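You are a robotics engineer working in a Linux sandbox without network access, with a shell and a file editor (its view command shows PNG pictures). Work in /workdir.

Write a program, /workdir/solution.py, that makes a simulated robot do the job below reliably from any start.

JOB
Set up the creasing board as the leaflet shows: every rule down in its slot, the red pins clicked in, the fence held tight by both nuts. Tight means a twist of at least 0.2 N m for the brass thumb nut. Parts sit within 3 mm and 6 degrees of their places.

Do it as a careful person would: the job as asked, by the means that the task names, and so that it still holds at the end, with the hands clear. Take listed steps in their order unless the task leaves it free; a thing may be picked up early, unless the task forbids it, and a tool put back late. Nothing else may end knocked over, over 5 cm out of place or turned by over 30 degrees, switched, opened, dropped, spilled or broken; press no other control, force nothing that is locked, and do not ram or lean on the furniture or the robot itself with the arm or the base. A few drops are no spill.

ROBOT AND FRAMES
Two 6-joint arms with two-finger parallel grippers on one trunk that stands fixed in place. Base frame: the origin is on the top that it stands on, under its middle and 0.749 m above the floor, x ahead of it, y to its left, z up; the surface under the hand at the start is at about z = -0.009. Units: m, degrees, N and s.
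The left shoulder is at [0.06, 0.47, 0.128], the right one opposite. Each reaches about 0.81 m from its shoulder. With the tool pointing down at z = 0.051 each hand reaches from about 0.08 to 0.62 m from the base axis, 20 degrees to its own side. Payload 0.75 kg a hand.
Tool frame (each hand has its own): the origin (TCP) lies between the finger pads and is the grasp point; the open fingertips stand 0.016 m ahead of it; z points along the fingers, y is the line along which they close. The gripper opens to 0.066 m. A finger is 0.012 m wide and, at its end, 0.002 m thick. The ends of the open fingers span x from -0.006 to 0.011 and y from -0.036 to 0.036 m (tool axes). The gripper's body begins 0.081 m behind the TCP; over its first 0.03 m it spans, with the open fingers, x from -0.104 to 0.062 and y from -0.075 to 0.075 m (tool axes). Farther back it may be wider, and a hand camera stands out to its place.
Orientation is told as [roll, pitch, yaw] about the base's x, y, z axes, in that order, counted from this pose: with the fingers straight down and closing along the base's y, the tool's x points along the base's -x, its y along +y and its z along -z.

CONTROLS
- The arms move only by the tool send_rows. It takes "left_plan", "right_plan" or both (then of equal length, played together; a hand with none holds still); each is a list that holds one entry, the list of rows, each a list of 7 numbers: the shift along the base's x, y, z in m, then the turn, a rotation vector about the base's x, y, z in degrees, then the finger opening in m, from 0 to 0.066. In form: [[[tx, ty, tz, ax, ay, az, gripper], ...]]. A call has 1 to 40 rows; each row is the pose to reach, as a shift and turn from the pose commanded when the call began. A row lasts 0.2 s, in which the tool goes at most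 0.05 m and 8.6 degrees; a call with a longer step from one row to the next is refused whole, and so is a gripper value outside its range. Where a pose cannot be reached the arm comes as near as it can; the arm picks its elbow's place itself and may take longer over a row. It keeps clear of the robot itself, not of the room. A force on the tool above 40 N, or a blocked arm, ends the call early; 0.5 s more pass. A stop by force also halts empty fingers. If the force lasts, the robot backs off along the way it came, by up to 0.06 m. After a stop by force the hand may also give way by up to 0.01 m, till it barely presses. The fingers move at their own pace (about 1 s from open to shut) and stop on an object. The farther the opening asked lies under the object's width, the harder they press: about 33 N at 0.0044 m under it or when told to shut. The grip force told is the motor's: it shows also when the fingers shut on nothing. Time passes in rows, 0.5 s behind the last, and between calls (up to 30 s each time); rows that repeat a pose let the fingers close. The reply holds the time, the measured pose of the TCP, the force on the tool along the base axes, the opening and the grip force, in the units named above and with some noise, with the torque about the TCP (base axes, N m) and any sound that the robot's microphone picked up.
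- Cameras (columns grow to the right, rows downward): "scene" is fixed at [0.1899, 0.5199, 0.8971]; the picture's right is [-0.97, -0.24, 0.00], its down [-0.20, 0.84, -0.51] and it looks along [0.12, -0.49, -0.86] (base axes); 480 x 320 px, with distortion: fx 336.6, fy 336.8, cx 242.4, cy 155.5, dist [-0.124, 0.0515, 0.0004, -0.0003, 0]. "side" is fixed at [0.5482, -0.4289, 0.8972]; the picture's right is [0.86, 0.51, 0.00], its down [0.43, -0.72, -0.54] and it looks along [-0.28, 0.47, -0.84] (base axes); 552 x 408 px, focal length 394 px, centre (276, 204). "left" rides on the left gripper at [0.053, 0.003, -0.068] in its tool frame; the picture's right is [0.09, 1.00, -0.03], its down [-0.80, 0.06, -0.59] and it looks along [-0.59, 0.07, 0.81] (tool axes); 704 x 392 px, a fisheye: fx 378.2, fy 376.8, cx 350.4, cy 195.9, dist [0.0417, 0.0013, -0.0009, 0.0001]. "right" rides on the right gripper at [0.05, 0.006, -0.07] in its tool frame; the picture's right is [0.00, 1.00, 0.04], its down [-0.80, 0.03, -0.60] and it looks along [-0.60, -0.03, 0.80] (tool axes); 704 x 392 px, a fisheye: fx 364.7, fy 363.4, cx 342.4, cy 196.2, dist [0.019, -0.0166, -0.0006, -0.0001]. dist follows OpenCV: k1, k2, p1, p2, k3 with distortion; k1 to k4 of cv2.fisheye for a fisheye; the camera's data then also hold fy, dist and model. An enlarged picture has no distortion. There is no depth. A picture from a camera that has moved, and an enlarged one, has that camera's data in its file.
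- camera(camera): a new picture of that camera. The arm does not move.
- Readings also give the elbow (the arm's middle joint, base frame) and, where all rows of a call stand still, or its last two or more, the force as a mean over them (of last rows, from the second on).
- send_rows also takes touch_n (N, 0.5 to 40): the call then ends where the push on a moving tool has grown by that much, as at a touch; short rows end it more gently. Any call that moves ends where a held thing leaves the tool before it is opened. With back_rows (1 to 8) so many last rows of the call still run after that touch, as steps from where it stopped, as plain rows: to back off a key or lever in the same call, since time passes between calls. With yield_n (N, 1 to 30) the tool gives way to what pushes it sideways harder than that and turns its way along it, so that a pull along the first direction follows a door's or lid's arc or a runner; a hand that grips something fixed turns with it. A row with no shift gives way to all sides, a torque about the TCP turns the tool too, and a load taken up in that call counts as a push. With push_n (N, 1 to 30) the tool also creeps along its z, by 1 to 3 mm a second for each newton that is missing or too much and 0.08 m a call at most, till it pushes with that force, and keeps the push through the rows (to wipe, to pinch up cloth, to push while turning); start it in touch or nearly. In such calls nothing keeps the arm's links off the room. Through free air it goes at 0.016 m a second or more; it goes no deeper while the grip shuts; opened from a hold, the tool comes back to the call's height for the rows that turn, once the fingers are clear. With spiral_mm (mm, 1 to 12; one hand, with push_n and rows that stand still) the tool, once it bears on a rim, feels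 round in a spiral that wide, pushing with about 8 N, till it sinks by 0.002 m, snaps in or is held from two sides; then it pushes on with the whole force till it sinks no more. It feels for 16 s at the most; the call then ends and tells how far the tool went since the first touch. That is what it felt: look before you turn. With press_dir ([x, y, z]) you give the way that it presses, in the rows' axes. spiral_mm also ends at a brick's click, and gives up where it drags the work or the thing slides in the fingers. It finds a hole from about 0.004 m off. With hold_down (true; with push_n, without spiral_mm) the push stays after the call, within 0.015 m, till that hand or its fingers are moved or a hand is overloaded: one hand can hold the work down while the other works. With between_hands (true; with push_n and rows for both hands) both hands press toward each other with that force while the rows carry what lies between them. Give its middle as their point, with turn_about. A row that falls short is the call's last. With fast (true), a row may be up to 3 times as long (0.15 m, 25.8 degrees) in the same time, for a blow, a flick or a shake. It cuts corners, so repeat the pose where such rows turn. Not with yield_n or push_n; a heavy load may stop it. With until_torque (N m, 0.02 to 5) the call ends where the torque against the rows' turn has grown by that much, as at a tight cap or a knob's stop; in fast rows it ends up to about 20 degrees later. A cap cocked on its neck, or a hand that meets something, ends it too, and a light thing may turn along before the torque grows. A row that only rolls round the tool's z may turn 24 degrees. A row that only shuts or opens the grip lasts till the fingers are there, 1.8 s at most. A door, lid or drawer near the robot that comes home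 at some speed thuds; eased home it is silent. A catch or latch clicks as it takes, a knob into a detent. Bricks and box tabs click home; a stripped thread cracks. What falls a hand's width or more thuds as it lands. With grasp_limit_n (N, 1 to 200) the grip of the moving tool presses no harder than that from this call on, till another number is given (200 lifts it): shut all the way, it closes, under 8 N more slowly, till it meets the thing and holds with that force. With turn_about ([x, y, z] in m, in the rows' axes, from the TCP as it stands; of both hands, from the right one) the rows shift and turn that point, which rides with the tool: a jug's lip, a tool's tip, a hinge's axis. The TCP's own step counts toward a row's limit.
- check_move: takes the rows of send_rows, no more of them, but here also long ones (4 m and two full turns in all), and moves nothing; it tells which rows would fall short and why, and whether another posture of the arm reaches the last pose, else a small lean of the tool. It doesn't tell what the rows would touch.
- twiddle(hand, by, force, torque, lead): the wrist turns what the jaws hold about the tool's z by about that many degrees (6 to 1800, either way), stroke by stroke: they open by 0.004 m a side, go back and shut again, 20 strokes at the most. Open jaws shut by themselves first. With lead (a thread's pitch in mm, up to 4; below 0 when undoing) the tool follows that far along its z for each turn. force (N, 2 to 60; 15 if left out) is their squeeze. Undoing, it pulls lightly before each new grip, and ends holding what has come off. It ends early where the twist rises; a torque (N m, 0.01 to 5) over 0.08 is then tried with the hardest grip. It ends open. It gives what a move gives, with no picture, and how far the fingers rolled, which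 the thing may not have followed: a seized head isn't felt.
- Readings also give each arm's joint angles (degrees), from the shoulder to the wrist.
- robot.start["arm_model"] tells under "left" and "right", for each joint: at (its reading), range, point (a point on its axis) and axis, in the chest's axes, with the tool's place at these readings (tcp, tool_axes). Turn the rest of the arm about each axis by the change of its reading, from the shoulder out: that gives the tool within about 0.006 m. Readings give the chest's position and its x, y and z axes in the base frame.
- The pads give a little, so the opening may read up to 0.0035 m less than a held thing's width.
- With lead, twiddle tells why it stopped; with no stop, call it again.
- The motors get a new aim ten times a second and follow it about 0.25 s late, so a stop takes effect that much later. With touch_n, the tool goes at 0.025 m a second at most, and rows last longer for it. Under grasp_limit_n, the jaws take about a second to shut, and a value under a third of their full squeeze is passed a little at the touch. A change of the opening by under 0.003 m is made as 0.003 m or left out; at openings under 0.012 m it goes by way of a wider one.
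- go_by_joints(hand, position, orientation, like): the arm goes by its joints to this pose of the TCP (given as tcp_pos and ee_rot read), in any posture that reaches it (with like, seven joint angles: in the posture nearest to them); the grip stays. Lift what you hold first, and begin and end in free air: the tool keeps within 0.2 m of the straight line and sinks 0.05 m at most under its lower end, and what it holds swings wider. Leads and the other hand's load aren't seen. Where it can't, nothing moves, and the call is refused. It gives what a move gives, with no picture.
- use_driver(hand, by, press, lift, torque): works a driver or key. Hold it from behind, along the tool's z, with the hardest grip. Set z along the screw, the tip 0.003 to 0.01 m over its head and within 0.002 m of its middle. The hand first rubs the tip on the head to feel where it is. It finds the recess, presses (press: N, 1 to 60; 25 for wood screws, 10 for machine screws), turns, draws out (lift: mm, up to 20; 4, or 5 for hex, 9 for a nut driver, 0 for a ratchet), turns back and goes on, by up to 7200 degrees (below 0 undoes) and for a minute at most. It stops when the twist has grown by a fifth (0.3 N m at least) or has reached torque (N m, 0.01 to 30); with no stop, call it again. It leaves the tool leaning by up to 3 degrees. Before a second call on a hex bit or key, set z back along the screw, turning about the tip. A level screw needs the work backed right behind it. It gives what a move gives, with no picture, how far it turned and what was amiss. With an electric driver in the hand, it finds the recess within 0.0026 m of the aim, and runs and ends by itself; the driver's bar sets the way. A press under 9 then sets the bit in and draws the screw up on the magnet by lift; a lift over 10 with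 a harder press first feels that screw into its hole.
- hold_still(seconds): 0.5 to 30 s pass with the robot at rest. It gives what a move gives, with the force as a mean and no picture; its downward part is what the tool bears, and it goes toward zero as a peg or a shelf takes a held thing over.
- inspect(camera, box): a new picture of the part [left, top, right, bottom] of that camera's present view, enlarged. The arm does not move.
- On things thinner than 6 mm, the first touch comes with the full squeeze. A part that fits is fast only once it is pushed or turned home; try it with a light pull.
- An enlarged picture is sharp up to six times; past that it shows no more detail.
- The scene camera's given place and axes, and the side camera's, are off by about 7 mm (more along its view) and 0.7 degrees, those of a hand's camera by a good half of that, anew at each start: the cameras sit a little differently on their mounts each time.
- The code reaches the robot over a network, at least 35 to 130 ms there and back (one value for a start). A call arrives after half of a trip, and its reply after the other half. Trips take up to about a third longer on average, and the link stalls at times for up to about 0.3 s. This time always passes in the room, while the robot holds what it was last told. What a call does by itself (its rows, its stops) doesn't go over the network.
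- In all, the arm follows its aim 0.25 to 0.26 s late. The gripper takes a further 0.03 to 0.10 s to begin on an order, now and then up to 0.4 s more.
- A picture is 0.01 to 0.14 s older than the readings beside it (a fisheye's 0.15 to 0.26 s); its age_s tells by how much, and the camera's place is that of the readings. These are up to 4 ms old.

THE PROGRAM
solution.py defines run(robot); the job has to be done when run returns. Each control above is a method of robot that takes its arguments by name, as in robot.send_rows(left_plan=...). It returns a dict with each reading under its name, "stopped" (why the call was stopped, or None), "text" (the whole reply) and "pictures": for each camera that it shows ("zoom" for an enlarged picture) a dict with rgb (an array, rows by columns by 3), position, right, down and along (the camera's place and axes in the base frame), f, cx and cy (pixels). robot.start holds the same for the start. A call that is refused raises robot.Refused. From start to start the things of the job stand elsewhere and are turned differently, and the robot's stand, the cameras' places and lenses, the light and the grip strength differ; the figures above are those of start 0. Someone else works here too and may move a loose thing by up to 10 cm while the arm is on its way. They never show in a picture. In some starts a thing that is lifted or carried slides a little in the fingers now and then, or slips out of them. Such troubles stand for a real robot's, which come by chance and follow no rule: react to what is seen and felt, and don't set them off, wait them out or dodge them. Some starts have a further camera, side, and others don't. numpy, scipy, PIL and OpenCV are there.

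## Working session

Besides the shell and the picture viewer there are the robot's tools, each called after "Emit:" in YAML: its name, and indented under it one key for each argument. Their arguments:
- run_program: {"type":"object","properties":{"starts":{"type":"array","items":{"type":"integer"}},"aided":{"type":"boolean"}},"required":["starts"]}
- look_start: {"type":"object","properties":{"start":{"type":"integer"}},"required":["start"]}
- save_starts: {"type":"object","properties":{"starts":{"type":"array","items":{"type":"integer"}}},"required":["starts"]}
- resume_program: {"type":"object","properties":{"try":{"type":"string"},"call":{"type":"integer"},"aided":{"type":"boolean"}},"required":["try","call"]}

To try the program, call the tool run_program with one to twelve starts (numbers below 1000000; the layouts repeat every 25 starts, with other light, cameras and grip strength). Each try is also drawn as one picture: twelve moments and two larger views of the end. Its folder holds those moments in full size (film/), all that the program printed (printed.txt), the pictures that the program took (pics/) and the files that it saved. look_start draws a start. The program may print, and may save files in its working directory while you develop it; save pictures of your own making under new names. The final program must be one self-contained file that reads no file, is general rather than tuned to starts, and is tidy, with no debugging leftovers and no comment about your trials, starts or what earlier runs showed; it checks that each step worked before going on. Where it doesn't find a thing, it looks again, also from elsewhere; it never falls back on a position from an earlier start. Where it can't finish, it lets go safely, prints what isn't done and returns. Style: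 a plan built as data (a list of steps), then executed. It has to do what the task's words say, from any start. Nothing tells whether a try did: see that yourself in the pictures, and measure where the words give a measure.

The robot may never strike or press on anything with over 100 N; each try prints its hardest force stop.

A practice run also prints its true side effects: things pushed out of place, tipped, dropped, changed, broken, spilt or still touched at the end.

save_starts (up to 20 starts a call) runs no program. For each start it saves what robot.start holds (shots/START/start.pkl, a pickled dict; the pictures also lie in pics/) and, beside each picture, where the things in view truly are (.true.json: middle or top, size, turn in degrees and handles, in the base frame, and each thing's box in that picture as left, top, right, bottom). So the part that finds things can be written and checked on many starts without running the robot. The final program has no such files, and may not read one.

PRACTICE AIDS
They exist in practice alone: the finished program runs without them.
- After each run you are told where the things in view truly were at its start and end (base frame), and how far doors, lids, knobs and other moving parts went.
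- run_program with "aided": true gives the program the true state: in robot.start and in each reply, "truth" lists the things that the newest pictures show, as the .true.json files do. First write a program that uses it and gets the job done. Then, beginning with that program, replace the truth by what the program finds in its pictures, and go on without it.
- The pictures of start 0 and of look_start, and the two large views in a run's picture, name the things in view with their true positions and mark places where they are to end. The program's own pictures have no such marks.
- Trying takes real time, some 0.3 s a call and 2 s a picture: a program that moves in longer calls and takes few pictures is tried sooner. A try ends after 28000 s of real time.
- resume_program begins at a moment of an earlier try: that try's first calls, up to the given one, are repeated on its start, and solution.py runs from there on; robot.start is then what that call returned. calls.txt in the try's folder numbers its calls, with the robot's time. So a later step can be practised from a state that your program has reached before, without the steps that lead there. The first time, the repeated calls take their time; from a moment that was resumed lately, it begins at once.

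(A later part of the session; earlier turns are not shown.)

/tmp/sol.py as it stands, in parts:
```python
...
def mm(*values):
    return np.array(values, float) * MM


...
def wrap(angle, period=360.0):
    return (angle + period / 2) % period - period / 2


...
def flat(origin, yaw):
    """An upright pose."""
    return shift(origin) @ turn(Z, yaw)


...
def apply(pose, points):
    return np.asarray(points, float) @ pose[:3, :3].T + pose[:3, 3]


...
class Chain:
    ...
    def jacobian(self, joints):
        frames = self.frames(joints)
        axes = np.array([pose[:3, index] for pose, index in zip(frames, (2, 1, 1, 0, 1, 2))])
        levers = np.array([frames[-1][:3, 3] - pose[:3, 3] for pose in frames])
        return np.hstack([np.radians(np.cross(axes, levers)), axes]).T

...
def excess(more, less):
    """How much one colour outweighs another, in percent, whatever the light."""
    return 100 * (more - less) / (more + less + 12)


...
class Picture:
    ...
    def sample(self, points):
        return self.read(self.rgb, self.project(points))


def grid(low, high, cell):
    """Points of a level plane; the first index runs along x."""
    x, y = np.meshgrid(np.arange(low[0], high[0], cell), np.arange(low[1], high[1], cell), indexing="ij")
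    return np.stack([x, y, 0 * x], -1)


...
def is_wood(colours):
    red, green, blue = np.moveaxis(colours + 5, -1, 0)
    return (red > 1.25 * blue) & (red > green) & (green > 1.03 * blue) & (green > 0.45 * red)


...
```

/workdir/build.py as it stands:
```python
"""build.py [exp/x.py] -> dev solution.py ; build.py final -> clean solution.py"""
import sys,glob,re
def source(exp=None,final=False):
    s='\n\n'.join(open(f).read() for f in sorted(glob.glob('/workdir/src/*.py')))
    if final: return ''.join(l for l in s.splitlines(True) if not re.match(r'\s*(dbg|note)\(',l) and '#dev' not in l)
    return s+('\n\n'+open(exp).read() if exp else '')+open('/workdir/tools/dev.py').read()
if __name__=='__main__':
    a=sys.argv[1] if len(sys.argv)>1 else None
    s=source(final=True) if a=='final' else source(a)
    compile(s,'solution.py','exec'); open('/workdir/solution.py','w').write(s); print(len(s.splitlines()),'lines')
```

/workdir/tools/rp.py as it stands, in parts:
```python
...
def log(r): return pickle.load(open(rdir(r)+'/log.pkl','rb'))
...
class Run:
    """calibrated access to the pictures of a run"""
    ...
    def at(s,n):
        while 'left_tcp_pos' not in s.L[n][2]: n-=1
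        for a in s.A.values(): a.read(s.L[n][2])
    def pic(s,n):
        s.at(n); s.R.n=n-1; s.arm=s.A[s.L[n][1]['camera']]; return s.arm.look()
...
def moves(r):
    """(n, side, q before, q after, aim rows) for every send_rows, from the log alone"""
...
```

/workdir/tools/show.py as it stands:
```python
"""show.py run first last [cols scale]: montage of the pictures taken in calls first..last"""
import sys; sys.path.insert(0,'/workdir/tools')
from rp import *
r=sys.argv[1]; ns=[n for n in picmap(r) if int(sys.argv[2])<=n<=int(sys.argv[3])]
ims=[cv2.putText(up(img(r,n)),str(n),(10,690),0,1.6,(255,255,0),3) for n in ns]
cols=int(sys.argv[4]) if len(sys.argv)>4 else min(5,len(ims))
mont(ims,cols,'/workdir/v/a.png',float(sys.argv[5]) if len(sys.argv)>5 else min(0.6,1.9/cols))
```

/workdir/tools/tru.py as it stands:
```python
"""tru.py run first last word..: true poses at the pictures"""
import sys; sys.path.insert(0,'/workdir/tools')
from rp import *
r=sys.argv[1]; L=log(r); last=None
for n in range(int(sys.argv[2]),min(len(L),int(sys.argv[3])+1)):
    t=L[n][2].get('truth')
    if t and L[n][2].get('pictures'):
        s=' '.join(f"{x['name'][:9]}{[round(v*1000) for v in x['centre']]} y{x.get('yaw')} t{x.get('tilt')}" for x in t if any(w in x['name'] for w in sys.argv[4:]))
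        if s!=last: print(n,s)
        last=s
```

```bash
cd /workdir/tools && cat aims.py; ls ../runs/025_start21 | head; cat > _t.py <<'E'
from rp import *
import sys
r=sys.argv[1]; a0,a1=int(sys.argv[2]),int(sys.argv[3])
R=Run(r); L=R.L
for n,h,q0,q1,aims in moves(r):
    if a0<=n<=a1:
        R.at(n); a=R.A[h]; P=a.pose
        J=a.chain.jacobian(a.joints); J[:3]=np.degrees(J[:3])
        tau=J.T@np.r_[a.force,a.torque]
        print(n,h[0],'p',(P[:3,3]*1000).round(1),'q',q1.round(1),'lag',(aims[-1]-q1).round(2),'w',round(a.width*1000,1),'tau',tau.round(2))
E
python3 _t.py 025_start21 1342 1402
```

```text
"""aims.py run first last : aims and joints of the moves"""
import sys; sys.path.insert(0,'/workdir/tools')
from rp import *
def aims(r):
    L=log(r); A={h:Arm(Replay(r),h) for h in('left','right')}; C={h:a.chain.forward(a.aim) for h,a in A.items()}
    for n,(name,k,rep) in enumerate(L):
        if 'left_tcp_pos' not in rep: continue
        for h,a in A.items():
            q0=a.joints; a.read(rep)
            if name=='go_by_joints' and k['hand']==h: o=k['orientation']; C[h]=hand(k['position'],o[2],o[1],o[0])
            elif name=='send_rows' and h+'_plan' in k:
                rows=k[h+'_plan'][0]; Ps=[]
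                for row in rows: P=twist(np.r_[0,0,0,row[3:6]])@C[h]; P[:3,3]=C[h][:3,3]+row[:3]; Ps.append(P)
                yield n,a,q0,C[h],Ps,rep
                C[h]=a.chain.forward(a.joints) if rep['stopped'] else P
if __name__=='__main__':
    for n,a,q0,C,Ps,rep in aims(sys.argv[1]):
        if int(sys.argv[2])<=n<=int(sys.argv[3]):
            aim=a.chain.inverse(Ps[-1]); P=a.chain.forward(a.joints); s=a.chain.shoulder
            print(n,a.side[0],len(Ps),'aim',aim[[1,2,4,5]],'lag',aim-a.joints,'r,z %.1f %.1f'%(1000*norm((P[:3,3]-s)[:2]),1000*P[2,3]),'cmd %.1f %.1f'%(1000*norm((Ps[-1][:3,3]-s)[:2]),1000*Ps[-1][2,3]),a.force,'%.1f'%(a.width*1000))
calls.txt
dbg.txt
film
film.png
log.pkl
notes.pkl
pics
printed.txt
solution.py
1342 l p [472.2  17.4  50. ] q [-53.9  43.7  61.3  22.3  56.1 -60.6] lag [ 0.28 -0.29 -0.45 -0.07 -0.24  0.47] w 25.2 tau [ 0.2  -1.36 -0.63  0.09  0.19 -0.04]
1343 l p [472.8  18.9  50.1] q [-51.6  40.   68.   16.3  47.1 -42.9] lag [ 0.35 -1.98 -0.53  0.06 -0.42  0.35] w 25.2 tau [-1.1  -0.01 -3.13  0.03 -2.23  0.03]
1344 l p [473.5  20.3  50. ] q [-48.9  38.1  71.4   5.9  41.6 -20. ] lag [ 0.41 -2.12 -0.16 -0.26 -0.99  0.47] w 25.2 tau [-0.85 -0.44 -2.81 -0.03 -1.79  0.02]
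1345 l p [474.8  21.6  50. ] q [-45.7  37.5  72.6  -8.   39.8   6.7] lag [ 0.36 -1.89 -0.67 -0.4  -0.28  0.23] w 25.2 tau [-0.25  0.05 -2.49  0.04 -1.6   0.09]
1346 l p [476.   22.8  49.7] q [-42.7  38.8  70.3 -20.4  43.8  31.4] lag [ 0.34 -0.48 -1.84 -0.39  0.32  0.18] w 25.2 tau [-0.92  2.75  5.17  0.43  2.78  0.03]
1347 l p [477.6  22.9  49.9] q [-40.3  42.1  64.1 -27.6  52.4  50.7] lag [ 0.47 -0.54 -1.54 -0.91  0.14  0.59] w 25.2 tau [-0.98  3.07  4.99  0.76  2.78  0.05]
1348 l p [479.1  23.2  49.8] q [-38.3  47.   55.  -31.8  63.4  65.5] lag [ 0.39 -0.38 -1.93 -0.45  0.48  0.72] w 25.2 tau [-1.9   3.06  5.01  0.7   3.22 -0.06]
1349 l p [479.1  23.1  49.8] q [-38.4  47.   54.9 -31.3  63.4  65.2] lag [ 0.41 -0.47 -1.8  -0.28  0.41  0.57] w 25.2 tau [-1.91  3.18  4.91  0.32  3.17 -0.14]
1350 l p [480.3  23.   51.3] q [-38.4  47.   54.7 -31.3  63.4  65.4] lag [ 0.37 -0.44 -1.59 -0.35  0.43  0.42] w 38.2 tau [-1.63  0.37  2.16 -0.03  1.97 -0.01]
1351 l p [483.1  24.   75.8] q [-38.3  46.   51.6 -29.8  66.8  63.3] lag [ 0.25 -2.01 -1.38 -0.28  0.42  0.2 ] w 38.2 tau [ 0.29  2.47  0.53  0.24 -0.85  0.02]
1352 l p [471.3  17.8  87. ] q [-53.8  41.6  57.8  20.4  61.4 -57.9] lag [ 0.05 -0.58 -0.41  0.2  -0.16  0.16] w 38.2 tau [ 0.02 -1.84 -1.54  0.14 -0.52 -0.06]
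1354 l p [472.   17.7  83.4] q [-53.9  42.   57.8  21.   61.2 -59. ] lag [ 0.05 -0.45 -0.21  0.2  -0.53  0.13] w 38.2 tau [ 0.66  0.14  1.79 -0.11  1.47  0.01]
1355 l p [472.6  16.6  79.3] q [-54.   42.4  57.8  21.2  60.7 -59.3] lag [ 0.03 -0.43  0.11  0.37 -0.66 -0.2 ] w 38.2 tau [ 0.09 -2.17 -1.47  0.18 -0.24 -0.04]
1356 l p [472.4  17.4  72. ] q [-54.   42.6  59.   21.6  59.4 -60.1] lag [ 0.01 -0.22 -0.55  0.26 -0.11 -0.02] w 38.2 tau [ 0.33 -2.64 -1.92  0.3  -0.44 -0.06]
1357 l p [472.2  17.1  69.2] q [-54.   42.7  59.3  21.8  59.  -60.4] lag [ 0.03 -0.02 -0.84  0.21  0.17 -0.09] w 38.2 tau [ 0.14 -2.35 -1.29  0.13 -0.01 -0.07]
1358 l p [471.8  18.3  64.2] q [-54.   43.2  59.2  21.8  59.4 -60.4] lag [ 0.03 -0.31 -1.01  0.21  0.05 -0.24] w 38.2 tau [ 1.45  1.35  3.82 -0.17  2.75 -0.02]
1359 l p [472.6  18.   62.5] q [-54.   43.5  59.1  22.1  59.2 -61.4] lag [ 0.04 -0.36 -0.68  0.11 -0.41  0.31] w 38.2 tau [ 0.82 -0.25  1.66 -0.06  1.73 -0.04]
1360 l p [472.9  16.4  60. ] q [-54.   43.5  59.6  22.3  58.2 -61.6] lag [ 0.07 -0.25 -0.86  0.01  0.07  0.57] w 38.2 tau [-0.18 -1.67 -1.52  0.11 -0.53 -0.03]
1361 l p [472.7  17.1  56.4] q [-54.   43.9  59.6  22.3  58.3 -61.2] lag [ 0.08 -0.41 -0.63  0.05 -0.26  0.15] w 38.2 tau [0.93 0.16 2.05 0.08 1.73 0.06]
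1362 l p [473.   16.5  55.7] q [-54.   44.   59.6  22.3  58.  -61.4] lag [ 0.09 -0.33 -0.36  0.1  -0.48 -0.02] w 38.2 tau [ 0.42 -1.66 -0.19  0.2   0.65  0.  ]
1363 l p [472.8  15.6  54.1] q [-54.1  44.1  59.7  22.3  57.6 -61.7] lag [ 0.13 -0.35 -0.07  0.21 -0.56  0.05] w 38.2 tau [ 0.09 -2.5  -1.39  0.18 -0.05 -0.05]
1364 l p [472.2  16.1  49.6] q [-54.1  44.2  60.3  22.6  57.1 -61.9] lag [ 0.19 -0.38 -0.3   0.11 -0.33  0.11] w 38.2 tau [-0.12 -3.37 -2.63  0.38 -0.71 -0.01]
1365 l p [472.7  17.   49.6] q [-54.   44.1  60.5  22.7  56.9 -61.9] lag [ 0.13 -0.28 -0.52 -0.03 -0.21  0.07] w 25.2 tau [-0.78 -5.25 -3.3   0.37 -0.8   0.02]
1366 l p [472.7  18.9  49.9] q [-51.8  40.2  67.8  16.8  47.4 -45.9] lag [ 0.32 -1.89 -0.21  0.05 -0.59  1.79] w 25.6 tau [-1.22 -0.42 -3.31  0.   -2.21 -0.17]
1367 l p [474.3  19.9  49.8] q [-48.9  37.9  72.    6.3  40.5 -21.5] lag [ 0.23 -1.86 -0.38  0.08 -0.09  0.1 ] w 25.8 tau [-0.68  0.62 -3.21  0.02 -2.31  0.03]
1368 l p [475.4  20.5  49.7] q [-45.9  37.6  72.7  -7.3  39.1   3.2] lag [ 0.35 -1.96 -0.22 -0.33 -0.17  1.71] w 25.4 tau [ 0.14 -0.15 -4.1  -0.15 -2.65 -0.14]
1369 l p [476.3  22.1  50.3] q [-42.9  38.7  70.5 -20.   43.2  29.1] lag [ 0.31 -0.51 -1.22 -0.3  -0.07  0.88] w 25.8 tau [-1.16  2.14  4.47  0.23  2.49 -0.08]
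1370 l p [477.7  22.2  50.3] q [-40.3  41.6  65.2 -28.2  51.   48.4] lag [ 0.37 -0.36 -1.55 -0.26  0.43  1.65] w 25.2 tau [-0.83  1.82  4.22  0.31  2.45 -0.27]
1371 l p [478.   22.4  50.5] q [-39.7  43.1  62.2 -29.5  54.9  53.6] lag [ 0.43 -0.44 -1.2  -0.64 -0.06  2.06] w 25.6 tau [-1.37  2.12  4.53  0.42  2.83 -0.21]
1372 l p [478.5  22.2  50.6] q [-39.   44.7  59.4 -30.9  58.3  59. ] lag [ 0.45 -0.34 -1.43 -0.54  0.27  1.74] w 25.8 tau [-2.14  2.19  4.21  0.14  2.77 -0.23]
1373 l p [478.9  22.6  50.8] q [-38.4  46.4  56.1 -32.1  62.2  64.4] lag [ 0.36 -0.21 -1.68 -0.26  0.34  0.93] w 25.8 tau [-2.13  2.29  4.5   0.43  3.07 -0.11]
1374 l p [479.   22.6  50.8] q [-38.4  46.4  56.  -32.1  62.2  64.4] lag [ 0.32 -0.6  -1.23 -0.1   0.02  0.43] w 25.8 tau [ 0.32  0.44 -0.18 -0.02 -0.25 -0.08]
1375 l p [480.   22.5  50.7] q [-38.3  46.5  55.9 -32.1  62.2  64.8] lag [ 0.27 -0.7  -1.06 -0.09  0.09 -0.  ] w 38.8 tau [ 0.06 -0.39 -0.35  0.02 -0.03  0.06]
1376 l p [480.7  23.1  72.9] q [-38.3  45.6  53.2 -31.   65.5  63. ] lag [ 0.26 -2.2  -1.06 -0.11 -0.03  0.02] w 38.8 tau [ 0.63  3.45  1.19  0.5  -0.72 -0.  ]
1377 l p [470.7  16.7  85.5] q [-54.1  42.1  57.2  20.9  62.  -59.6] lag [ 0.11 -0.71 -0.7   0.29  0.15  0.18] w 38.8 tau [-0.71 -1.46 -2.27  0.02 -1.36 -0.06]
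1379 l p [470.2  18.   65.9] q [-53.4  42.   60.8  19.4  57.5 -53.2] lag [ 0.29 -2.25 -0.22 -0.1  -0.35  0.5 ] w 38.8 tau [-1.16  0.15 -3.82  0.18 -3.31  0.05]
1380 l p [470.5  17.3  63.7] q [-52.9  41.   63.2  18.2  54.2 -49.7] lag [ 0.39 -2.29  0.1  -0.02 -0.69  0.41] w 38.8 tau [-1.08  0.52 -3.64  0.14 -3.15  0.05]
1381 l p [471.7  18.8  60.3] q [-52.4  40.4  65.1  17.6  51.7 -48.2] lag [ 0.27 -2.13 -0.27  0.02 -0.38  0.56] w 38.8 tau [-1.15  0.05 -3.9   0.11 -3.09  0.01]
1382 l p [471.2  18.   57.3] q [-52.3  40.3  65.8  17.4  50.6 -47.2] lag [ 0.37 -2.11 -0.25  0.02 -0.51  0.34] w 38.8 tau [-1.56  0.49 -3.6   0.03 -2.97  0.06]
1383 l p [471.4  18.   53.7] q [-52.2  40.3  66.8  17.5  49.1 -47.1] lag [ 0.4  -1.94 -0.74 -0.14  0.05  0.41] w 38.8 tau [-0.27  0.36 -2.79  0.16 -2.26 -0.01]
1384 l p [472.9  18.7  54. ] q [-52.1  40.3  66.8  17.6  49.  -47.1] lag [ 0.32 -1.71 -0.56 -0.13 -0.28  0.38] w 38.8 tau [-0.6   0.38 -1.86  0.06 -1.5   0.05]
1385 l p [473.7  18.   54.2] q [-52.   40.3  66.7  17.6  48.7 -47.1] lag [ 0.28 -1.51 -0.36 -0.1  -0.35  0.29] w 38.8 tau [-0.7  -0.24 -2.2  -0.03 -1.57 -0.  ]
1386 l p [473.6  17.3  53.4] q [-52.   40.3  67.   17.6  48.1 -47.3] lag [ 0.27 -1.26 -0.49 -0.12  0.02  0.37] w 38.8 tau [-0.42 -0.65 -2.62  0.01 -1.7  -0.08]
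1387 l p [473.2  17.9  52.2] q [-52.   40.3  67.2  17.7  48.1 -47.3] lag [ 0.26 -1.02 -0.64 -0.13  0.11  0.42] w 38.8 tau [-0.15 -0.13 -0.27 -0.02 -0.21 -0.02]
1388 l p [472.3  18.9  51.5] q [-52.   40.3  67.2  17.4  48.5 -47. ] lag [ 0.25 -0.83 -0.71  0.09 -0.19  0.16] w 38.8 tau [-0.19  0.87  1.25 -0.07  0.54  0.06]
1389 l p [472.4  19.1  51.5] q [-52.   40.3  67.2  17.4  48.5 -47. ] lag [ 0.21 -0.64 -0.86  0.17 -0.2   0.07] w 38.8 tau [0.7  0.61 1.98 0.02 1.27 0.01]
1390 l p [472.4  19.1  51.5] q [-52.   40.3  67.2  17.4  48.5 -47. ] lag [ 0.18 -0.46 -0.98  0.25 -0.22 -0.01] w 38.8 tau [ 0.79  0.87  2.43 -0.01  1.64  0.01]
1391 l p [472.4  19.   51.5] q [-52.   40.3  67.3  17.3  48.4 -46.9] lag [ 0.13 -0.27 -1.14  0.44 -0.15 -0.18] w 38.8 tau [ 0.59  0.2   1.76 -0.03  1.44 -0.02]
1392 l p [472.6  18.6  51.2] q [-52.   40.3  67.2  17.4  48.3 -47. ] lag [ 0.11 -0.15 -1.23  0.45 -0.04 -0.21] w 38.8 tau [ 0.38  0.21  2.98 -0.16  2.32  0.01]
1393 l p [472.5  18.2  51.1] q [-52.1  40.4  67.1  17.4  48.4 -47.1] lag [ 0.12 -0.08 -1.27  0.51  0.01 -0.25] w 38.8 tau [ 0.24  0.32  2.32 -0.13  1.81  0.01]
1394 l p [473.5  18.4  51.4] q [-52.1  40.6  66.8  17.8  48.7 -47.3] lag [ 0.14 -0.24 -0.95  0.18 -0.3  -0.05] w 25.2 tau [ 0.79  0.43  3.82 -0.11  2.7   0.04]
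1395 l p [474.4  19.7  51.5] q [-49.3  38.2  71.1   7.9  42.  -26.1] lag [ 0.33 -2.07 -0.49  0.15 -0.12  1.04] w 25.8 tau [-0.47  1.09 -3.24  0.06 -2.47 -0.08]
1396 l p [475.2  20.6  51.6] q [-46.3  37.6  72.2  -5.2  40.   -0.3] lag [ 0.4  -2.14 -0.28 -0.24 -0.41  1.12] w 25.2 tau [-0.12  1.24 -3.11 -0.08 -2.37 -0.1 ]
1397 l p [476.3  21.9  52. ] q [-43.3  38.5  70.3 -17.9  43.4  24.7] lag [ 0.39 -0.78 -1.13 -0.53 -0.35  1.5 ] w 25.8 tau [-0.96  3.76  5.65  0.28  2.83 -0.14]
1398 l p [477.4  22.4  52.9] q [-40.7  41.1  65.5 -26.8  50.6  46. ] lag [ 0.4  -0.54 -1.46 -0.44  0.07  0.9 ] w 25.2 tau [-1.22  3.12  5.15  0.58  2.81 -0.03]
1399 l p [478.6  22.6  53.4] q [-38.7  45.6  56.9 -31.   61.3  61.2] lag [ 0.47 -0.45 -1.49 -0.65  0.12  1.6 ] w 25.8 tau [-1.78  2.4   5.05  0.5   3.44 -0.18]
1400 l p [479.3  22.3  53.5] q [-38.3  47.4  53.5 -31.8  64.9  66. ] lag [ 0.51 -0.22 -1.92 -0.65  0.65  1.17] w 25.8 tau [-2.34  3.12  5.14  0.52  3.44 -0.08]
1401 l p [480.6  22.   53.9] q [-37.4  52.7  43.4 -32.9  74.3  73.9] lag [ 0.43 -0.36 -1.62 -0.46  0.4   0.83] w 25.2 tau [-2.54  3.34  4.85  0.49  3.6  -0.08]
1402 l p [480.6  22.   54. ] q [-37.4  52.7  43.3 -32.9  74.5  73.9] lag [ 0.38 -0.77 -1.43 -0.01  0.23  0.4 ] w 25.2 tau [-2.52  4.22  5.7   0.49  4.11 -0.09]
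```

```bash
cd /workdir/tools && cat > _t2.py <<'E'
from rp import *
import sys
r=sys.argv[1]; L=log(r); last=None
for n in range(int(sys.argv[2]),min(len(L),int(sys.argv[3])+1)):
    t=L[n][2].get('truth')
    if t and L[n][2].get('pictures'):
        B=[x for x in t if x['name']=='creasing board']; N=[x for x in t if 'nut' in x['name'] and x['centre'][2]>0.025]
        if B and N:
            s=' '.join(f"{[round(v*1000,1) for v in x['centre']]} rel {wrap(x['yaw']-B[0]['yaw']):.1f} t{x['tilt']}" for x in N)+f" board {B[0]['centre']} {B[0]['yaw']}"
            if s!=last: print(n,s)
            last=s
print(N[0]); print([L[n][2].get('left_gripper_force') for n in range(1360,1375)])
E
python3 _t2.py 025_start21 1280 2000; python3 _t2.py 025_start19 1250 1700
```

```text
1286 [477.0, 10.0, 39.0] rel -107.0 t0 board [0.379, 0.076, 0.018] -94.0
1309 [476.0, 10.0, 39.0] rel 163.0 t0 board [0.379, 0.076, 0.018] -94.0
1331 [476.0, 10.0, 39.0] rel 72.0 t0 board [0.379, 0.076, 0.018] -94.0
1353 [476.0, 10.0, 38.0] rel -17.0 t0 board [0.379, 0.076, 0.018] -94.0
1378 [476.0, 10.0, 38.0] rel -30.0 t0 board [0.379, 0.076, 0.018] -94.0
1406 [476.0, 10.0, 38.0] rel -31.0 t0 board [0.379, 0.076, 0.018] -94.0
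1440 [477.0, 10.0, 38.0] rel -35.0 t0 board [0.379, 0.076, 0.018] -94.0
1467 [477.0, 10.0, 38.0] rel -36.0 t0 board [0.379, 0.076, 0.018] -94.0
1492 [477.0, 10.0, 38.0] rel -37.0 t0 board [0.379, 0.076, 0.018] -94.0
1519 [479.0, 5.0, 38.0] rel -38.0 t0 board [0.382, 0.072, 0.018] -94.0
1545 [479.0, 5.0, 38.0] rel -40.0 t0 board [0.382, 0.072, 0.018] -94.0
1568 [479.0, 5.0, 38.0] rel -42.0 t0 board [0.382, 0.072, 0.018] -94.0
1594 [480.0, 1.0, 38.0] rel -42.0 t0 board [0.384, 0.07, 0.018] -95.0
1623 [484.0, -8.0, 38.0] rel -42.0 t0 board [0.39, 0.063, 0.018] -97.0
1653 [484.0, -8.0, 38.0] rel -44.0 t0 board [0.39, 0.063, 0.018] -97.0
1677 [484.0, -8.0, 38.0] rel -45.0 t0 board [0.39, 0.063, 0.018] -97.0
1701 [490.0, -17.0, 38.0] rel -46.0 t0 board [0.397, 0.056, 0.018] -98.0
1759 [489.0, -18.0, 38.0] rel -48.0 t0 board [0.397, 0.055, 0.018] -98.0
1785 [491.0, -17.0, 38.0] rel -50.0 t0 board [0.398, 0.056, 0.018] -97.0
1835 [491.0, -17.0, 38.0] rel -51.0 t0 board [0.398, 0.056, 0.018] -97.0
1877 [491.0, -17.0, 38.0] rel -51.0 t0 board [0.397, 0.056, 0.018] -97.0
1914 [491.0, -17.0, 38.0] rel -52.0 t0 board [0.397, 0.056, 0.018] -97.0
1962 [491.0, -17.0, 38.0] rel -53.0 t0 board [0.397, 0.056, 0.018] -97.0
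{'name': 'brass thumb nut', 'centre': [0.491, -0.017, 0.038], 'size': [0.027, 0.027, 0.014], 'yaw': -150.0, 'tilt': 0, 'foot_top_z': [0.031, 0.045]}
[0.0, 0.1, 0.1, 0.0, 0.4, 30.1, 30.4, 30.0, 29.9, 29.7, 30.1, 30.2, 30.2, 30.4, 30.1]
1262 [246.0, 20.0, 40.0] rel -72.0 t0 board [0.307, 0.122, 0.018] 180.0
1299 [246.0, 20.0, 39.0] rel -11.0 t0 board [0.307, 0.122, 0.018] 180.0
1322 [246.0, 20.0, 39.0] rel -87.0 t0 board [0.307, 0.122, 0.018] 180.0
1340 [246.0, 20.0, 39.0] rel -91.0 t0 board [0.307, 0.122, 0.018] 180.0
1369 [246.0, 20.0, 39.0] rel -91.0 t0 [365.0, 18.0, 76.0] rel -75.0 t1 board [0.307, 0.122, 0.018] 180.0
1372 [246.0, 20.0, 39.0] rel -91.0 t0 [289.0, 71.0, 202.0] rel -67.0 t16 board [0.307, 0.122, 0.018] 180.0
1391 [246.0, 20.0, 39.0] rel -91.0 t0 [366.0, 19.0, 45.0] rel -75.0 t0 board [0.307, 0.122, 0.018] 180.0
1417 [246.0, 20.0, 39.0] rel -91.0 t0 [366.0, 19.0, 44.0] rel -14.0 t0 board [0.307, 0.122, 0.018] 180.0
1436 [246.0, 20.0, 39.0] rel -91.0 t0 [366.0, 19.0, 43.0] rel 46.0 t0 board [0.307, 0.122, 0.018] 180.0
1453 [246.0, 20.0, 39.0] rel -91.0 t0 [366.0, 19.0, 42.0] rel 107.0 t0 board [0.307, 0.122, 0.018] 180.0
1473 [246.0, 20.0, 39.0] rel -91.0 t0 [366.0, 19.0, 42.0] rel 168.0 t0 board [0.307, 0.122, 0.018] 180.0
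1493 [246.0, 20.0, 39.0] rel -91.0 t0 [366.0, 19.0, 41.0] rel -131.0 t0 board [0.307, 0.122, 0.018] 180.0
1531 [246.0, 20.0, 39.0] rel -91.0 t0 [366.0, 19.0, 40.0] rel -70.0 t0 board [0.307, 0.122, 0.018] 180.0
1567 [246.0, 20.0, 39.0] rel -91.0 t0 [366.0, 19.0, 39.0] rel -9.0 t0 board [0.307, 0.122, 0.018] 180.0
1591 [246.0, 20.0, 39.0] rel -91.0 t0 [366.0, 19.0, 39.0] rel -88.0 t0 board [0.307, 0.122, 0.018] 180.0
1611 [246.0, 20.0, 39.0] rel -91.0 t0 [366.0, 19.0, 39.0] rel -94.0 t0 board [0.307, 0.122, 0.018] 180.0
{'name': 'brass thumb nut', 'centre': [0.246, 0.02, 0.039], 'size': [0.027, 0.027, 0.014], 'yaw': 89.0, 'tilt': 0, 'foot_top_z': [0.032, 0.046]}
[0.0, 0.1, 0.0, 0.1, 0.0, 0.0, 0.0, 0.1, 0.0, None, None, 0.1, None, 0.1, 0.0]
```

```bash
cd /workdir && grep -v creep runs/025_start0/dbg.txt | cut -c1-200 | awk '$1>66 && $1<110'; grep -v creep runs/020_start0/dbg.txt | cut -c1-200 | awk '$1>60' | head -30; cd tools; python3 tru.py 025_start0 60 100 long; python3 tru.py 020_start0 55 200 long; python3 aims.py 025_start0 80 90; python3 show.py 025_start0 88 125 4 0.5
```

```text
  70 crest long rule 24.676723 -0.10 [ 1.4 -1.5 -1.5]
  70 crest long rule 23.160881 0.30 [ 1.4  -1.5  -2.25]
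  70 crest medium rule 24.267214 0.10 [ 1.4  -0.75 -0.75]
  70 crest medium rule 24.172249 -0.10 [ 1.4  -0.75 -0.75]
  70 crest short rule 20.776024 0.10 [ 1.4   0.   -0.75]
  70 crest short rule 29.199434 -0.10 [ 1.4  -1.5  -0.75]
  70 crest short rule 27.976227 0.30 [ 1.   -2.25 -1.5 ]
  70 crest long rule 23.89301 1.50 [-1.4  0.  -1.5]
  70 crest medium rule 20.17538 2.00 [-1.4  -0.75 -0.75]
  70 crest medium rule 23.958817 -4.00 [-1.4 -1.5 -1.5]
  70 crest short rule 24.519543 -3.90 [-1.4   0.   -2.25]
  70 crest short rule 21.801474 4.00 [-1.4 -3.   0. ]
  70 crest short rule 23.656416 3.70 [-1.4 -1.5 -1.5]
  70 crest short rule 24.694815 4.00 [-1.8  -3.   -2.25]
  70 crest long rule 24.676723 -0.10 [ 1.4 -1.5 -1.5]
  70 crest long rule 23.160881 0.30 [ 1.4  -1.5  -2.25]
  70 crest medium rule 24.267214 0.10 [ 1.4  -0.75 -0.75]
  70 crest medium rule 24.172249 -0.10 [ 1.4  -0.75 -0.75]
  70 crest short rule 20.776024 0.10 [ 1.4   0.   -0.75]
  70 crest short rule 29.199434 -0.10 [ 1.4  -1.5  -0.75]
  70 crest short rule 27.976227 0.30 [ 1.   -2.25 -1.5 ]
  70 height long rule inf
  70 leg 18.54 left 2 place
  72 crest long rule 23.495445 1.10 [ 1.4   0.75 -3.  ]
  82 close 1.00 [-0.42 -0.08 -1.21  0.06  0.02 -0.29]
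  83    STOP stopped in row 6 (left hand): the held thing left the tool; the commanded pose is now the measured one
  83 TROUBLE the left arm: stopped in row 6 (left hand): the held thing left the tool; the commanded pose is now the measured one
  91 track board 333 1.00 [-0.04  0.27 -0.17 -0.   -0.01 -0.  ]
  95 stereo long rule [0.44] 0.27 [347.28 318.96  -9.4 ] tilt 90.48
  97 track rule holder 97 1.00 [-0.71  0.56  0.08 -0.    0.01  0.18]
 101 crest long rule 23.244667 0.30 [ 1.4  -3.   -2.25]
 101 crest medium rule 19.987883 -0.50 [ 1. -3. -3.]
 101 crest medium rule 24.115364 0.10 [ 1.   -1.5  -2.25]
 101 crest short rule 23.472183 0.30 [ 1.   -3.   -2.25]
 101 crest short rule 21.926569 -0.70 [ 1.  -1.5 -1.5]
 101 crest short rule 24.590866 -0.50 [ 1.  -1.5 -1.5]
 101 crest short rule 28.639683 -0.30 [ 1.  -1.5 -1.5]
  62 rediscover rule holder 92 1.00 [300.96 284.85   8.11] -93.62
  64 track rule holder 97 1.00 [ 0.12 -0.16  0.14 -0.   -0.01  0.03]
  68 examine long rule 60 0.60 [-0.1   0.59  0.56 -1.24  0.04  0.01]
  68 leg 11.66 left 1 place
  70 hover 29 0.63 [-0.07  0.51 -0.02  0.    0.    0.05]
  78 close 1.00 [-0.75  0.72 -0.27 -0.17 -0.18 -0.03]
  81 load 1.00 24 0.63 [-0.65 -0.02 -1.7   0.05 -1.19  0.03]
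  82 track board 57 0.93 [-0.06  0.2  -0.04 -0.01  0.    0.01]
  99 INSERT long rule -0.15
 104 track board 260 0.97 [-0.08 -0.13  0.12  0.   -0.01 -0.  ]
 108 examine long rule 82 0.84 [ 0.34 -0.2  -2.02  0.85  0.07 -0.07]
 108 STEP long rule 2 of 2 0
 110 track rule holder 96 1.00 [-2.31  0.49 -0.06 -0.   -0.01  0.43]
 114 examine long rule 81 0.81 [-0.04  0.98 -1.5  -1.99  0.08 -0.12]
 114 leg 0.95 left 0 place
 116 hover 29 0.60 [-0.16 -0.01 -0.   -0.   -0.    0.01]
 125 close 1.00 [-0.02  0.27 -0.77 -0.04  0.01  0.03]
 128 load 1.00 29 0.66 [ 0.15  0.02  0.94 -0.1   0.93  0.26]
 129 track board 78 0.99 [ 0.35  0.01  0.04 -0.   -0.01 -0.03]
 142 INSERT long rule 5.88
 147 track board 210 0.99 [-0.34 -0.02 -0.18  0.02 -0.01  0.03]
 151 examine long rule 49 0.49 [ 1.29  1.08  0.15 -1.32 -2.43  0.05]
 151 STEP medium rule 1 of 2 0
 153 track rule holder 95 1.00 [-2.36  0.86 -0.05 -0.   -0.01  0.22]
 157 examine medium rule 53 0.65 [ 0.17  0.59  0.21 -0.44  0.04  0.05]
 157 leg 37.58 left 6 place
 159 hover 18 0.44 [ 0.48 -0.77 -0.11  0.   -0.    0.13]
 169 close 0.80 [ 0.28  0.7  -1.57  0.05 -0.04 -0.12]
 172 load 0.80 30 0.83 [-1.99 -0.01  2.13  0.04  1.38  0.18]
 173 track board 35 1.00 [ 0.08 -0.14 -0.04  0.    0.   -0.14]
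60 long crea[372, 283, 10] y87.0 t4 long crea[338, 285, 10] y87.0 t4
91 long crea[371, 284, 10] y87.0 t4 long crea[348, 286, 8] y86.0 t90
56 long crea[372, 283, 10] y87.0 t4 long crea[338, 285, 10] y87.0 t4
81 long crea[384, -18, 51] y86.0 t0 long crea[335, 285, 10] y87.0 t3
104 long crea[384, -16, 9] y86.0 t3 long crea[335, 285, 10] y87.0 t3
128 long crea[384, -16, 9] y86.0 t3 long crea[280, -11, 50] y87.0 t1
147 long crea[384, -16, 9] y86.0 t3 long crea[284, -11, 15] y86.0 t5
80 l 1 aim [ 10.48 117.23  56.42  50.98] lag [ 0.08 -0.19  0.11  0.17 -0.18  0.09] r,z 340.2 31.2 cmd 340.5 31.9 [ 0.7 -1.   3.9] 20.4
81 l 1 aim [ 10.83 117.45  55.96  50.95] lag [ 0.07 -0.25  0.12  0.16 -0.33 -0.17] r,z 339.2 27.9 cmd 340.1 28.9 [ 1.1 -1.1  4. ] 20.4
82 l 2 aim [ 10.83 117.45  55.96  50.95] lag [ 0.02 -0.28 -0.1   0.12  0.09 -0.35] r,z 339.2 26.8 cmd 340.1 28.9 [ 2.1 -2.1  2.6] 1.0
83 l 6 aim [  6.99 115.37  60.57  52.68] lag [-0.02 -1.41 -0.65 -0.03  0.02 -0.  ] r,z 337.1 50.0 cmd 342.8 61.0 [-1.6  0.6 -0.8] 0.0
84 l 2 aim [  8.3  115.79  60.55  52.92] lag [ 0.17 -0.11 -0.21  0.02 -0.07  0.13] r,z 336.9 50.0 cmd 338.6 51.5 [-3.   2.1 -1.6] 0.0
85 l 2 aim [  8.3  115.79  60.55  52.92] lag [ 0.15 -0.12 -0.19 -0.04 -0.01  0.24] r,z 337.2 50.0 cmd 338.6 51.5 [ 0.   0.6 -0.4] 13.0
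86 l 8 aim [  2.94 109.76  70.73  53.85] lag [-0.3  -0.82 -0.51 -0.12  0.44 -0.07] r,z 341.6 104.7 cmd 343.1 112.0 [ 1.6 -0.4 -6.3] 13.0
87 l 15 aim [-22.75 101.62 104.71   1.36] lag [ 1.14 -1.25  0.59 -0.91 -0.44  0.59] r,z 225.0 284.9 cmd 221.5 286.6 [ 0.1 -0.5 -4.4] 13.0
89 l 2 aim [-22.04 102.31 104.74   1.47] lag [ 0.34 -0.5  -0.22 -0.41  0.03  0.13] r,z 222.1 277.0 cmd 221.3 280.0 [ 2.8 -1.4  2.6] 65.9
90 l 21 aim [  30.42   49.45   92.56 -144.84] lag [-0.38 -0.2  -1.01  0.02  0.16 -0.46] r,z 523.5 203.4 cmd 525.3 210.8 [-7.9 12.4 -6. ] 65.9
```

View /workdir/v/a.png

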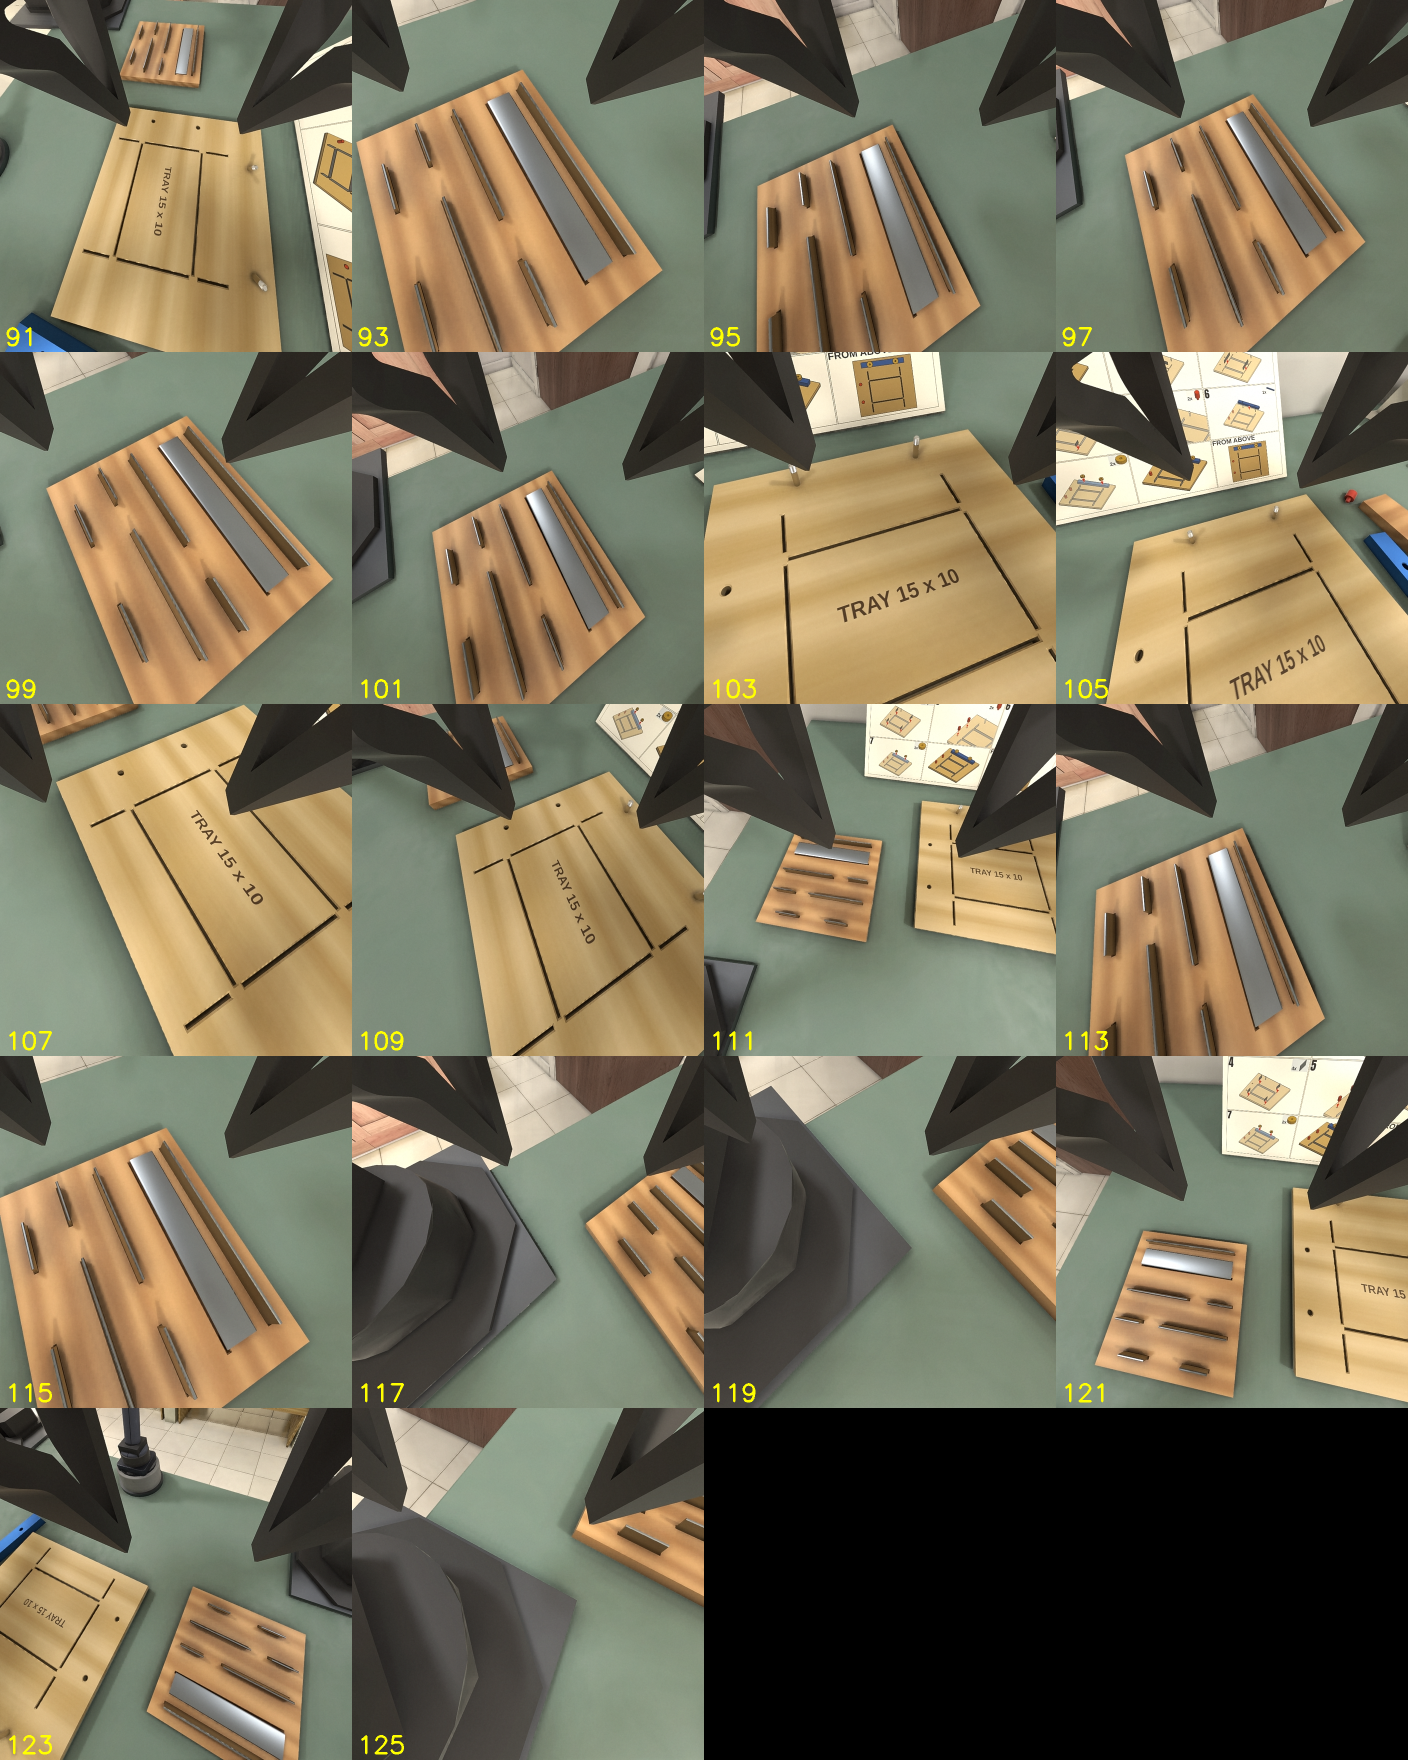

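```bash
cd /workdir/tools && cat > _t3.py <<'E'
from rp import *
import rp; rp.ECHO=False
def hue(c):
    c=np.reshape(c,(-1,3)); r,g,b=c.T
    f=lambda v:'%5.1f±%3.1f'%(np.median(v),(np.percentile(v,90)-np.percentile(v,10))/2)
    return f'V {f((r+g+b)/3)} g-rb {f(excess(g,(r+b)/2))} r-b {f(excess(r,b))}'
R=Run('025_start0')
P=flat(mm(347,285,0)+[0,0,R.table+0.018],86)
for n in (93,95,111,123):
    p=R.pic(n); p.rgb=cv2.GaussianBlur(p.rgb,(0,0),0.7)
    print(n,'steel',hue(p.sample(apply(P,grid((-.06,-.006),(.06,.006),.001)))[0]),'| table',hue(p.sample(apply(P,grid((-.06,-.12),(.06,-.07),.002)-0.018*Z))[0]))
for i in range(25):
    S=pickle.load(open(f'/workdir/shots/{i}/start.pkl','rb')); s=f'{i:2d}'
    for c in ('left','right'):
        im=cv2.GaussianBlur(S['pictures'][c]['rgb'].astype(np.float32),(0,0),0.7); r,g,b=cv2.split(im)
        e=excess(g,(r+b)/2); m=(e>3)&(abs(excess(r,b))<15)&(g>r+3)&(g>50)
        w=is_wood(im)
        s+=f' | {hue(im[m])} wood r-b {np.percentile(excess(r,b)[w],10):.0f}'
    print(s)
E
python3 _t3.py; grep -h "left the tool" ../runs/*/dbg.txt | grep STOP | wc -l; grep -c "STOP.*left the tool" ../runs/*/dbg.txt | grep -v ":0"
```

```text
93 steel V 118.9±9.3 g-rb   0.9±0.4 r-b   1.2±1.6 | table V 130.1±43.1 g-rb   6.2±2.0 r-b   1.4±4.4
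95 steel V 141.1±54.4 g-rb   0.5±0.4 r-b  -1.0±2.5 | table V 118.9±5.9 g-rb   6.3±0.3 r-b   1.1±0.8
111 steel V 121.5±12.6 g-rb   0.7±0.3 r-b   1.1±1.2 | table V 130.8±36.9 g-rb   6.2±2.8 r-b   1.0±4.0
123 steel V 131.2±27.1 g-rb   0.5±0.3 r-b  -0.3±1.6 | table V 114.0±20.0 g-rb   6.1±3.6 r-b   1.3±16.4
 0 | V 119.5±10.2 g-rb   3.3±0.3 r-b   2.9±0.8 wood r-b 11 | V 111.2±20.9 g-rb   6.6±0.8 r-b   2.5±1.2 wood r-b 12
 1 | V 115.6±15.7 g-rb   7.4±0.6 r-b  -2.9±0.8 wood r-b 12 | V 119.9±25.1 g-rb   5.5±0.6 r-b   0.7±0.8 wood r-b 13
 2 | V 141.9±37.1 g-rb   4.3±0.5 r-b  -8.2±1.3 wood r-b 15 | V 124.9±29.9 g-rb   4.8±0.6 r-b -13.2±2.0 wood r-b 12
 3 | V  77.5±17.2 g-rb   3.2±0.3 r-b  -6.5±2.0 wood r-b 13 | V 108.0±24.9 g-rb   4.8±0.4 r-b  -6.9±1.4 wood r-b 13
 4 | V 100.8±17.1 g-rb   5.3±0.4 r-b   1.7±1.1 wood r-b 11 | V 100.5±18.6 g-rb   7.8±0.5 r-b  -1.7±1.5 wood r-b 13
 5 | V 134.3±17.1 g-rb   3.4±0.3 r-b  -0.5±0.8 wood r-b 16 | V  80.7±12.5 g-rb   4.8±0.6 r-b  -8.2±1.0 wood r-b 17
 6 | V 123.7±16.9 g-rb   4.9±0.5 r-b   4.3±1.0 wood r-b 11 | V  92.9±26.4 g-rb   9.1±2.8 r-b  -7.5±3.6 wood r-b 19
 7 | V 134.2±21.6 g-rb   9.1±1.2 r-b  -7.8±1.4 wood r-b 14 | V 135.1±23.5 g-rb   4.1±0.4 r-b  -5.5±1.3 wood r-b 16
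 8 | V  95.8±31.3 g-rb   6.7±1.9 r-b  -3.5±4.1 wood r-b 17 | V 133.0±32.7 g-rb   4.8±0.4 r-b  -8.3±1.3 wood r-b 16
 9 | V 115.3±13.9 g-rb   7.3±0.5 r-b  -0.2±0.6 wood r-b 14 | V 154.3±26.8 g-rb   6.4±0.6 r-b   2.7±1.0 wood r-b 12
10 | V  95.3±9.5 g-rb   3.8±0.3 r-b   4.5±0.6 wood r-b 11 | V 105.3±15.4 g-rb   3.2±0.3 r-b   3.0±0.8 wood r-b 12
11 | V  83.6±14.5 g-rb   3.1±0.2 r-b  -7.2±1.0 wood r-b 13 | V  97.4±19.0 g-rb   3.3±0.3 r-b  -8.3±1.2 wood r-b 16
12 | V 105.9±14.4 g-rb   6.2±0.4 r-b  -9.7±0.6 wood r-b 15 | V 129.7±25.7 g-rb   5.1±0.4 r-b   1.1±0.5 wood r-b 12
13 | V  86.3±10.5 g-rb   5.7±0.6 r-b  -2.4±0.9 wood r-b 14 | V 110.8±18.7 g-rb   4.7±4.0 r-b   7.0±4.3 wood r-b 12
26
../runs/019_start1/dbg.txt:1
../runs/019_start19/dbg.txt:2
../runs/020_start0/dbg.txt:1
../runs/020_start13/dbg.txt:1
../runs/020_start14/dbg.txt:1
../runs/020_start5/dbg.txt:1
../runs/021_start13/dbg.txt:1
../runs/025_start0/dbg.txt:4
../runs/025_start21/dbg.txt:14
numpy/_core/fromnumeric.py:3860: RuntimeWarning: Mean of empty slice.
  return _methods._mean(a, axis=axis, dtype=dtype,
numpy/_core/_methods.py:144: RuntimeWarning: invalid value encountered in divide
  ret = ret.dtype.type(ret / rcount)
Traceback (most recent call last):
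  File "/workdir/tools/_t3.py", line 18, in <module>
    s+=f' | {hue(im[m])} wood r-b {np.percentile(excess(r,b)[w],10):.0f}'
             ~~~^^^^^^^
  File "/workdir/tools/_t3.py", line 6, in hue
    return f'V {f((r+g+b)/3)} g-rb {f(excess(g,(r+b)/2))} r-b {f(excess(r,b))}'
                ~^^^^^^^^^^^
  File "/workdir/tools/_t3.py", line 5, in <lambda>
    f=lambda v:'%5.1f±%3.1f'%(np.median(v),(np.percentile(v,90)-np.percentile(v,10))/2)
                                            ~~~~~~~~~~~~~^^^^^^
IndexError: index -1 is out of bounds for axis 0 with size 0
```

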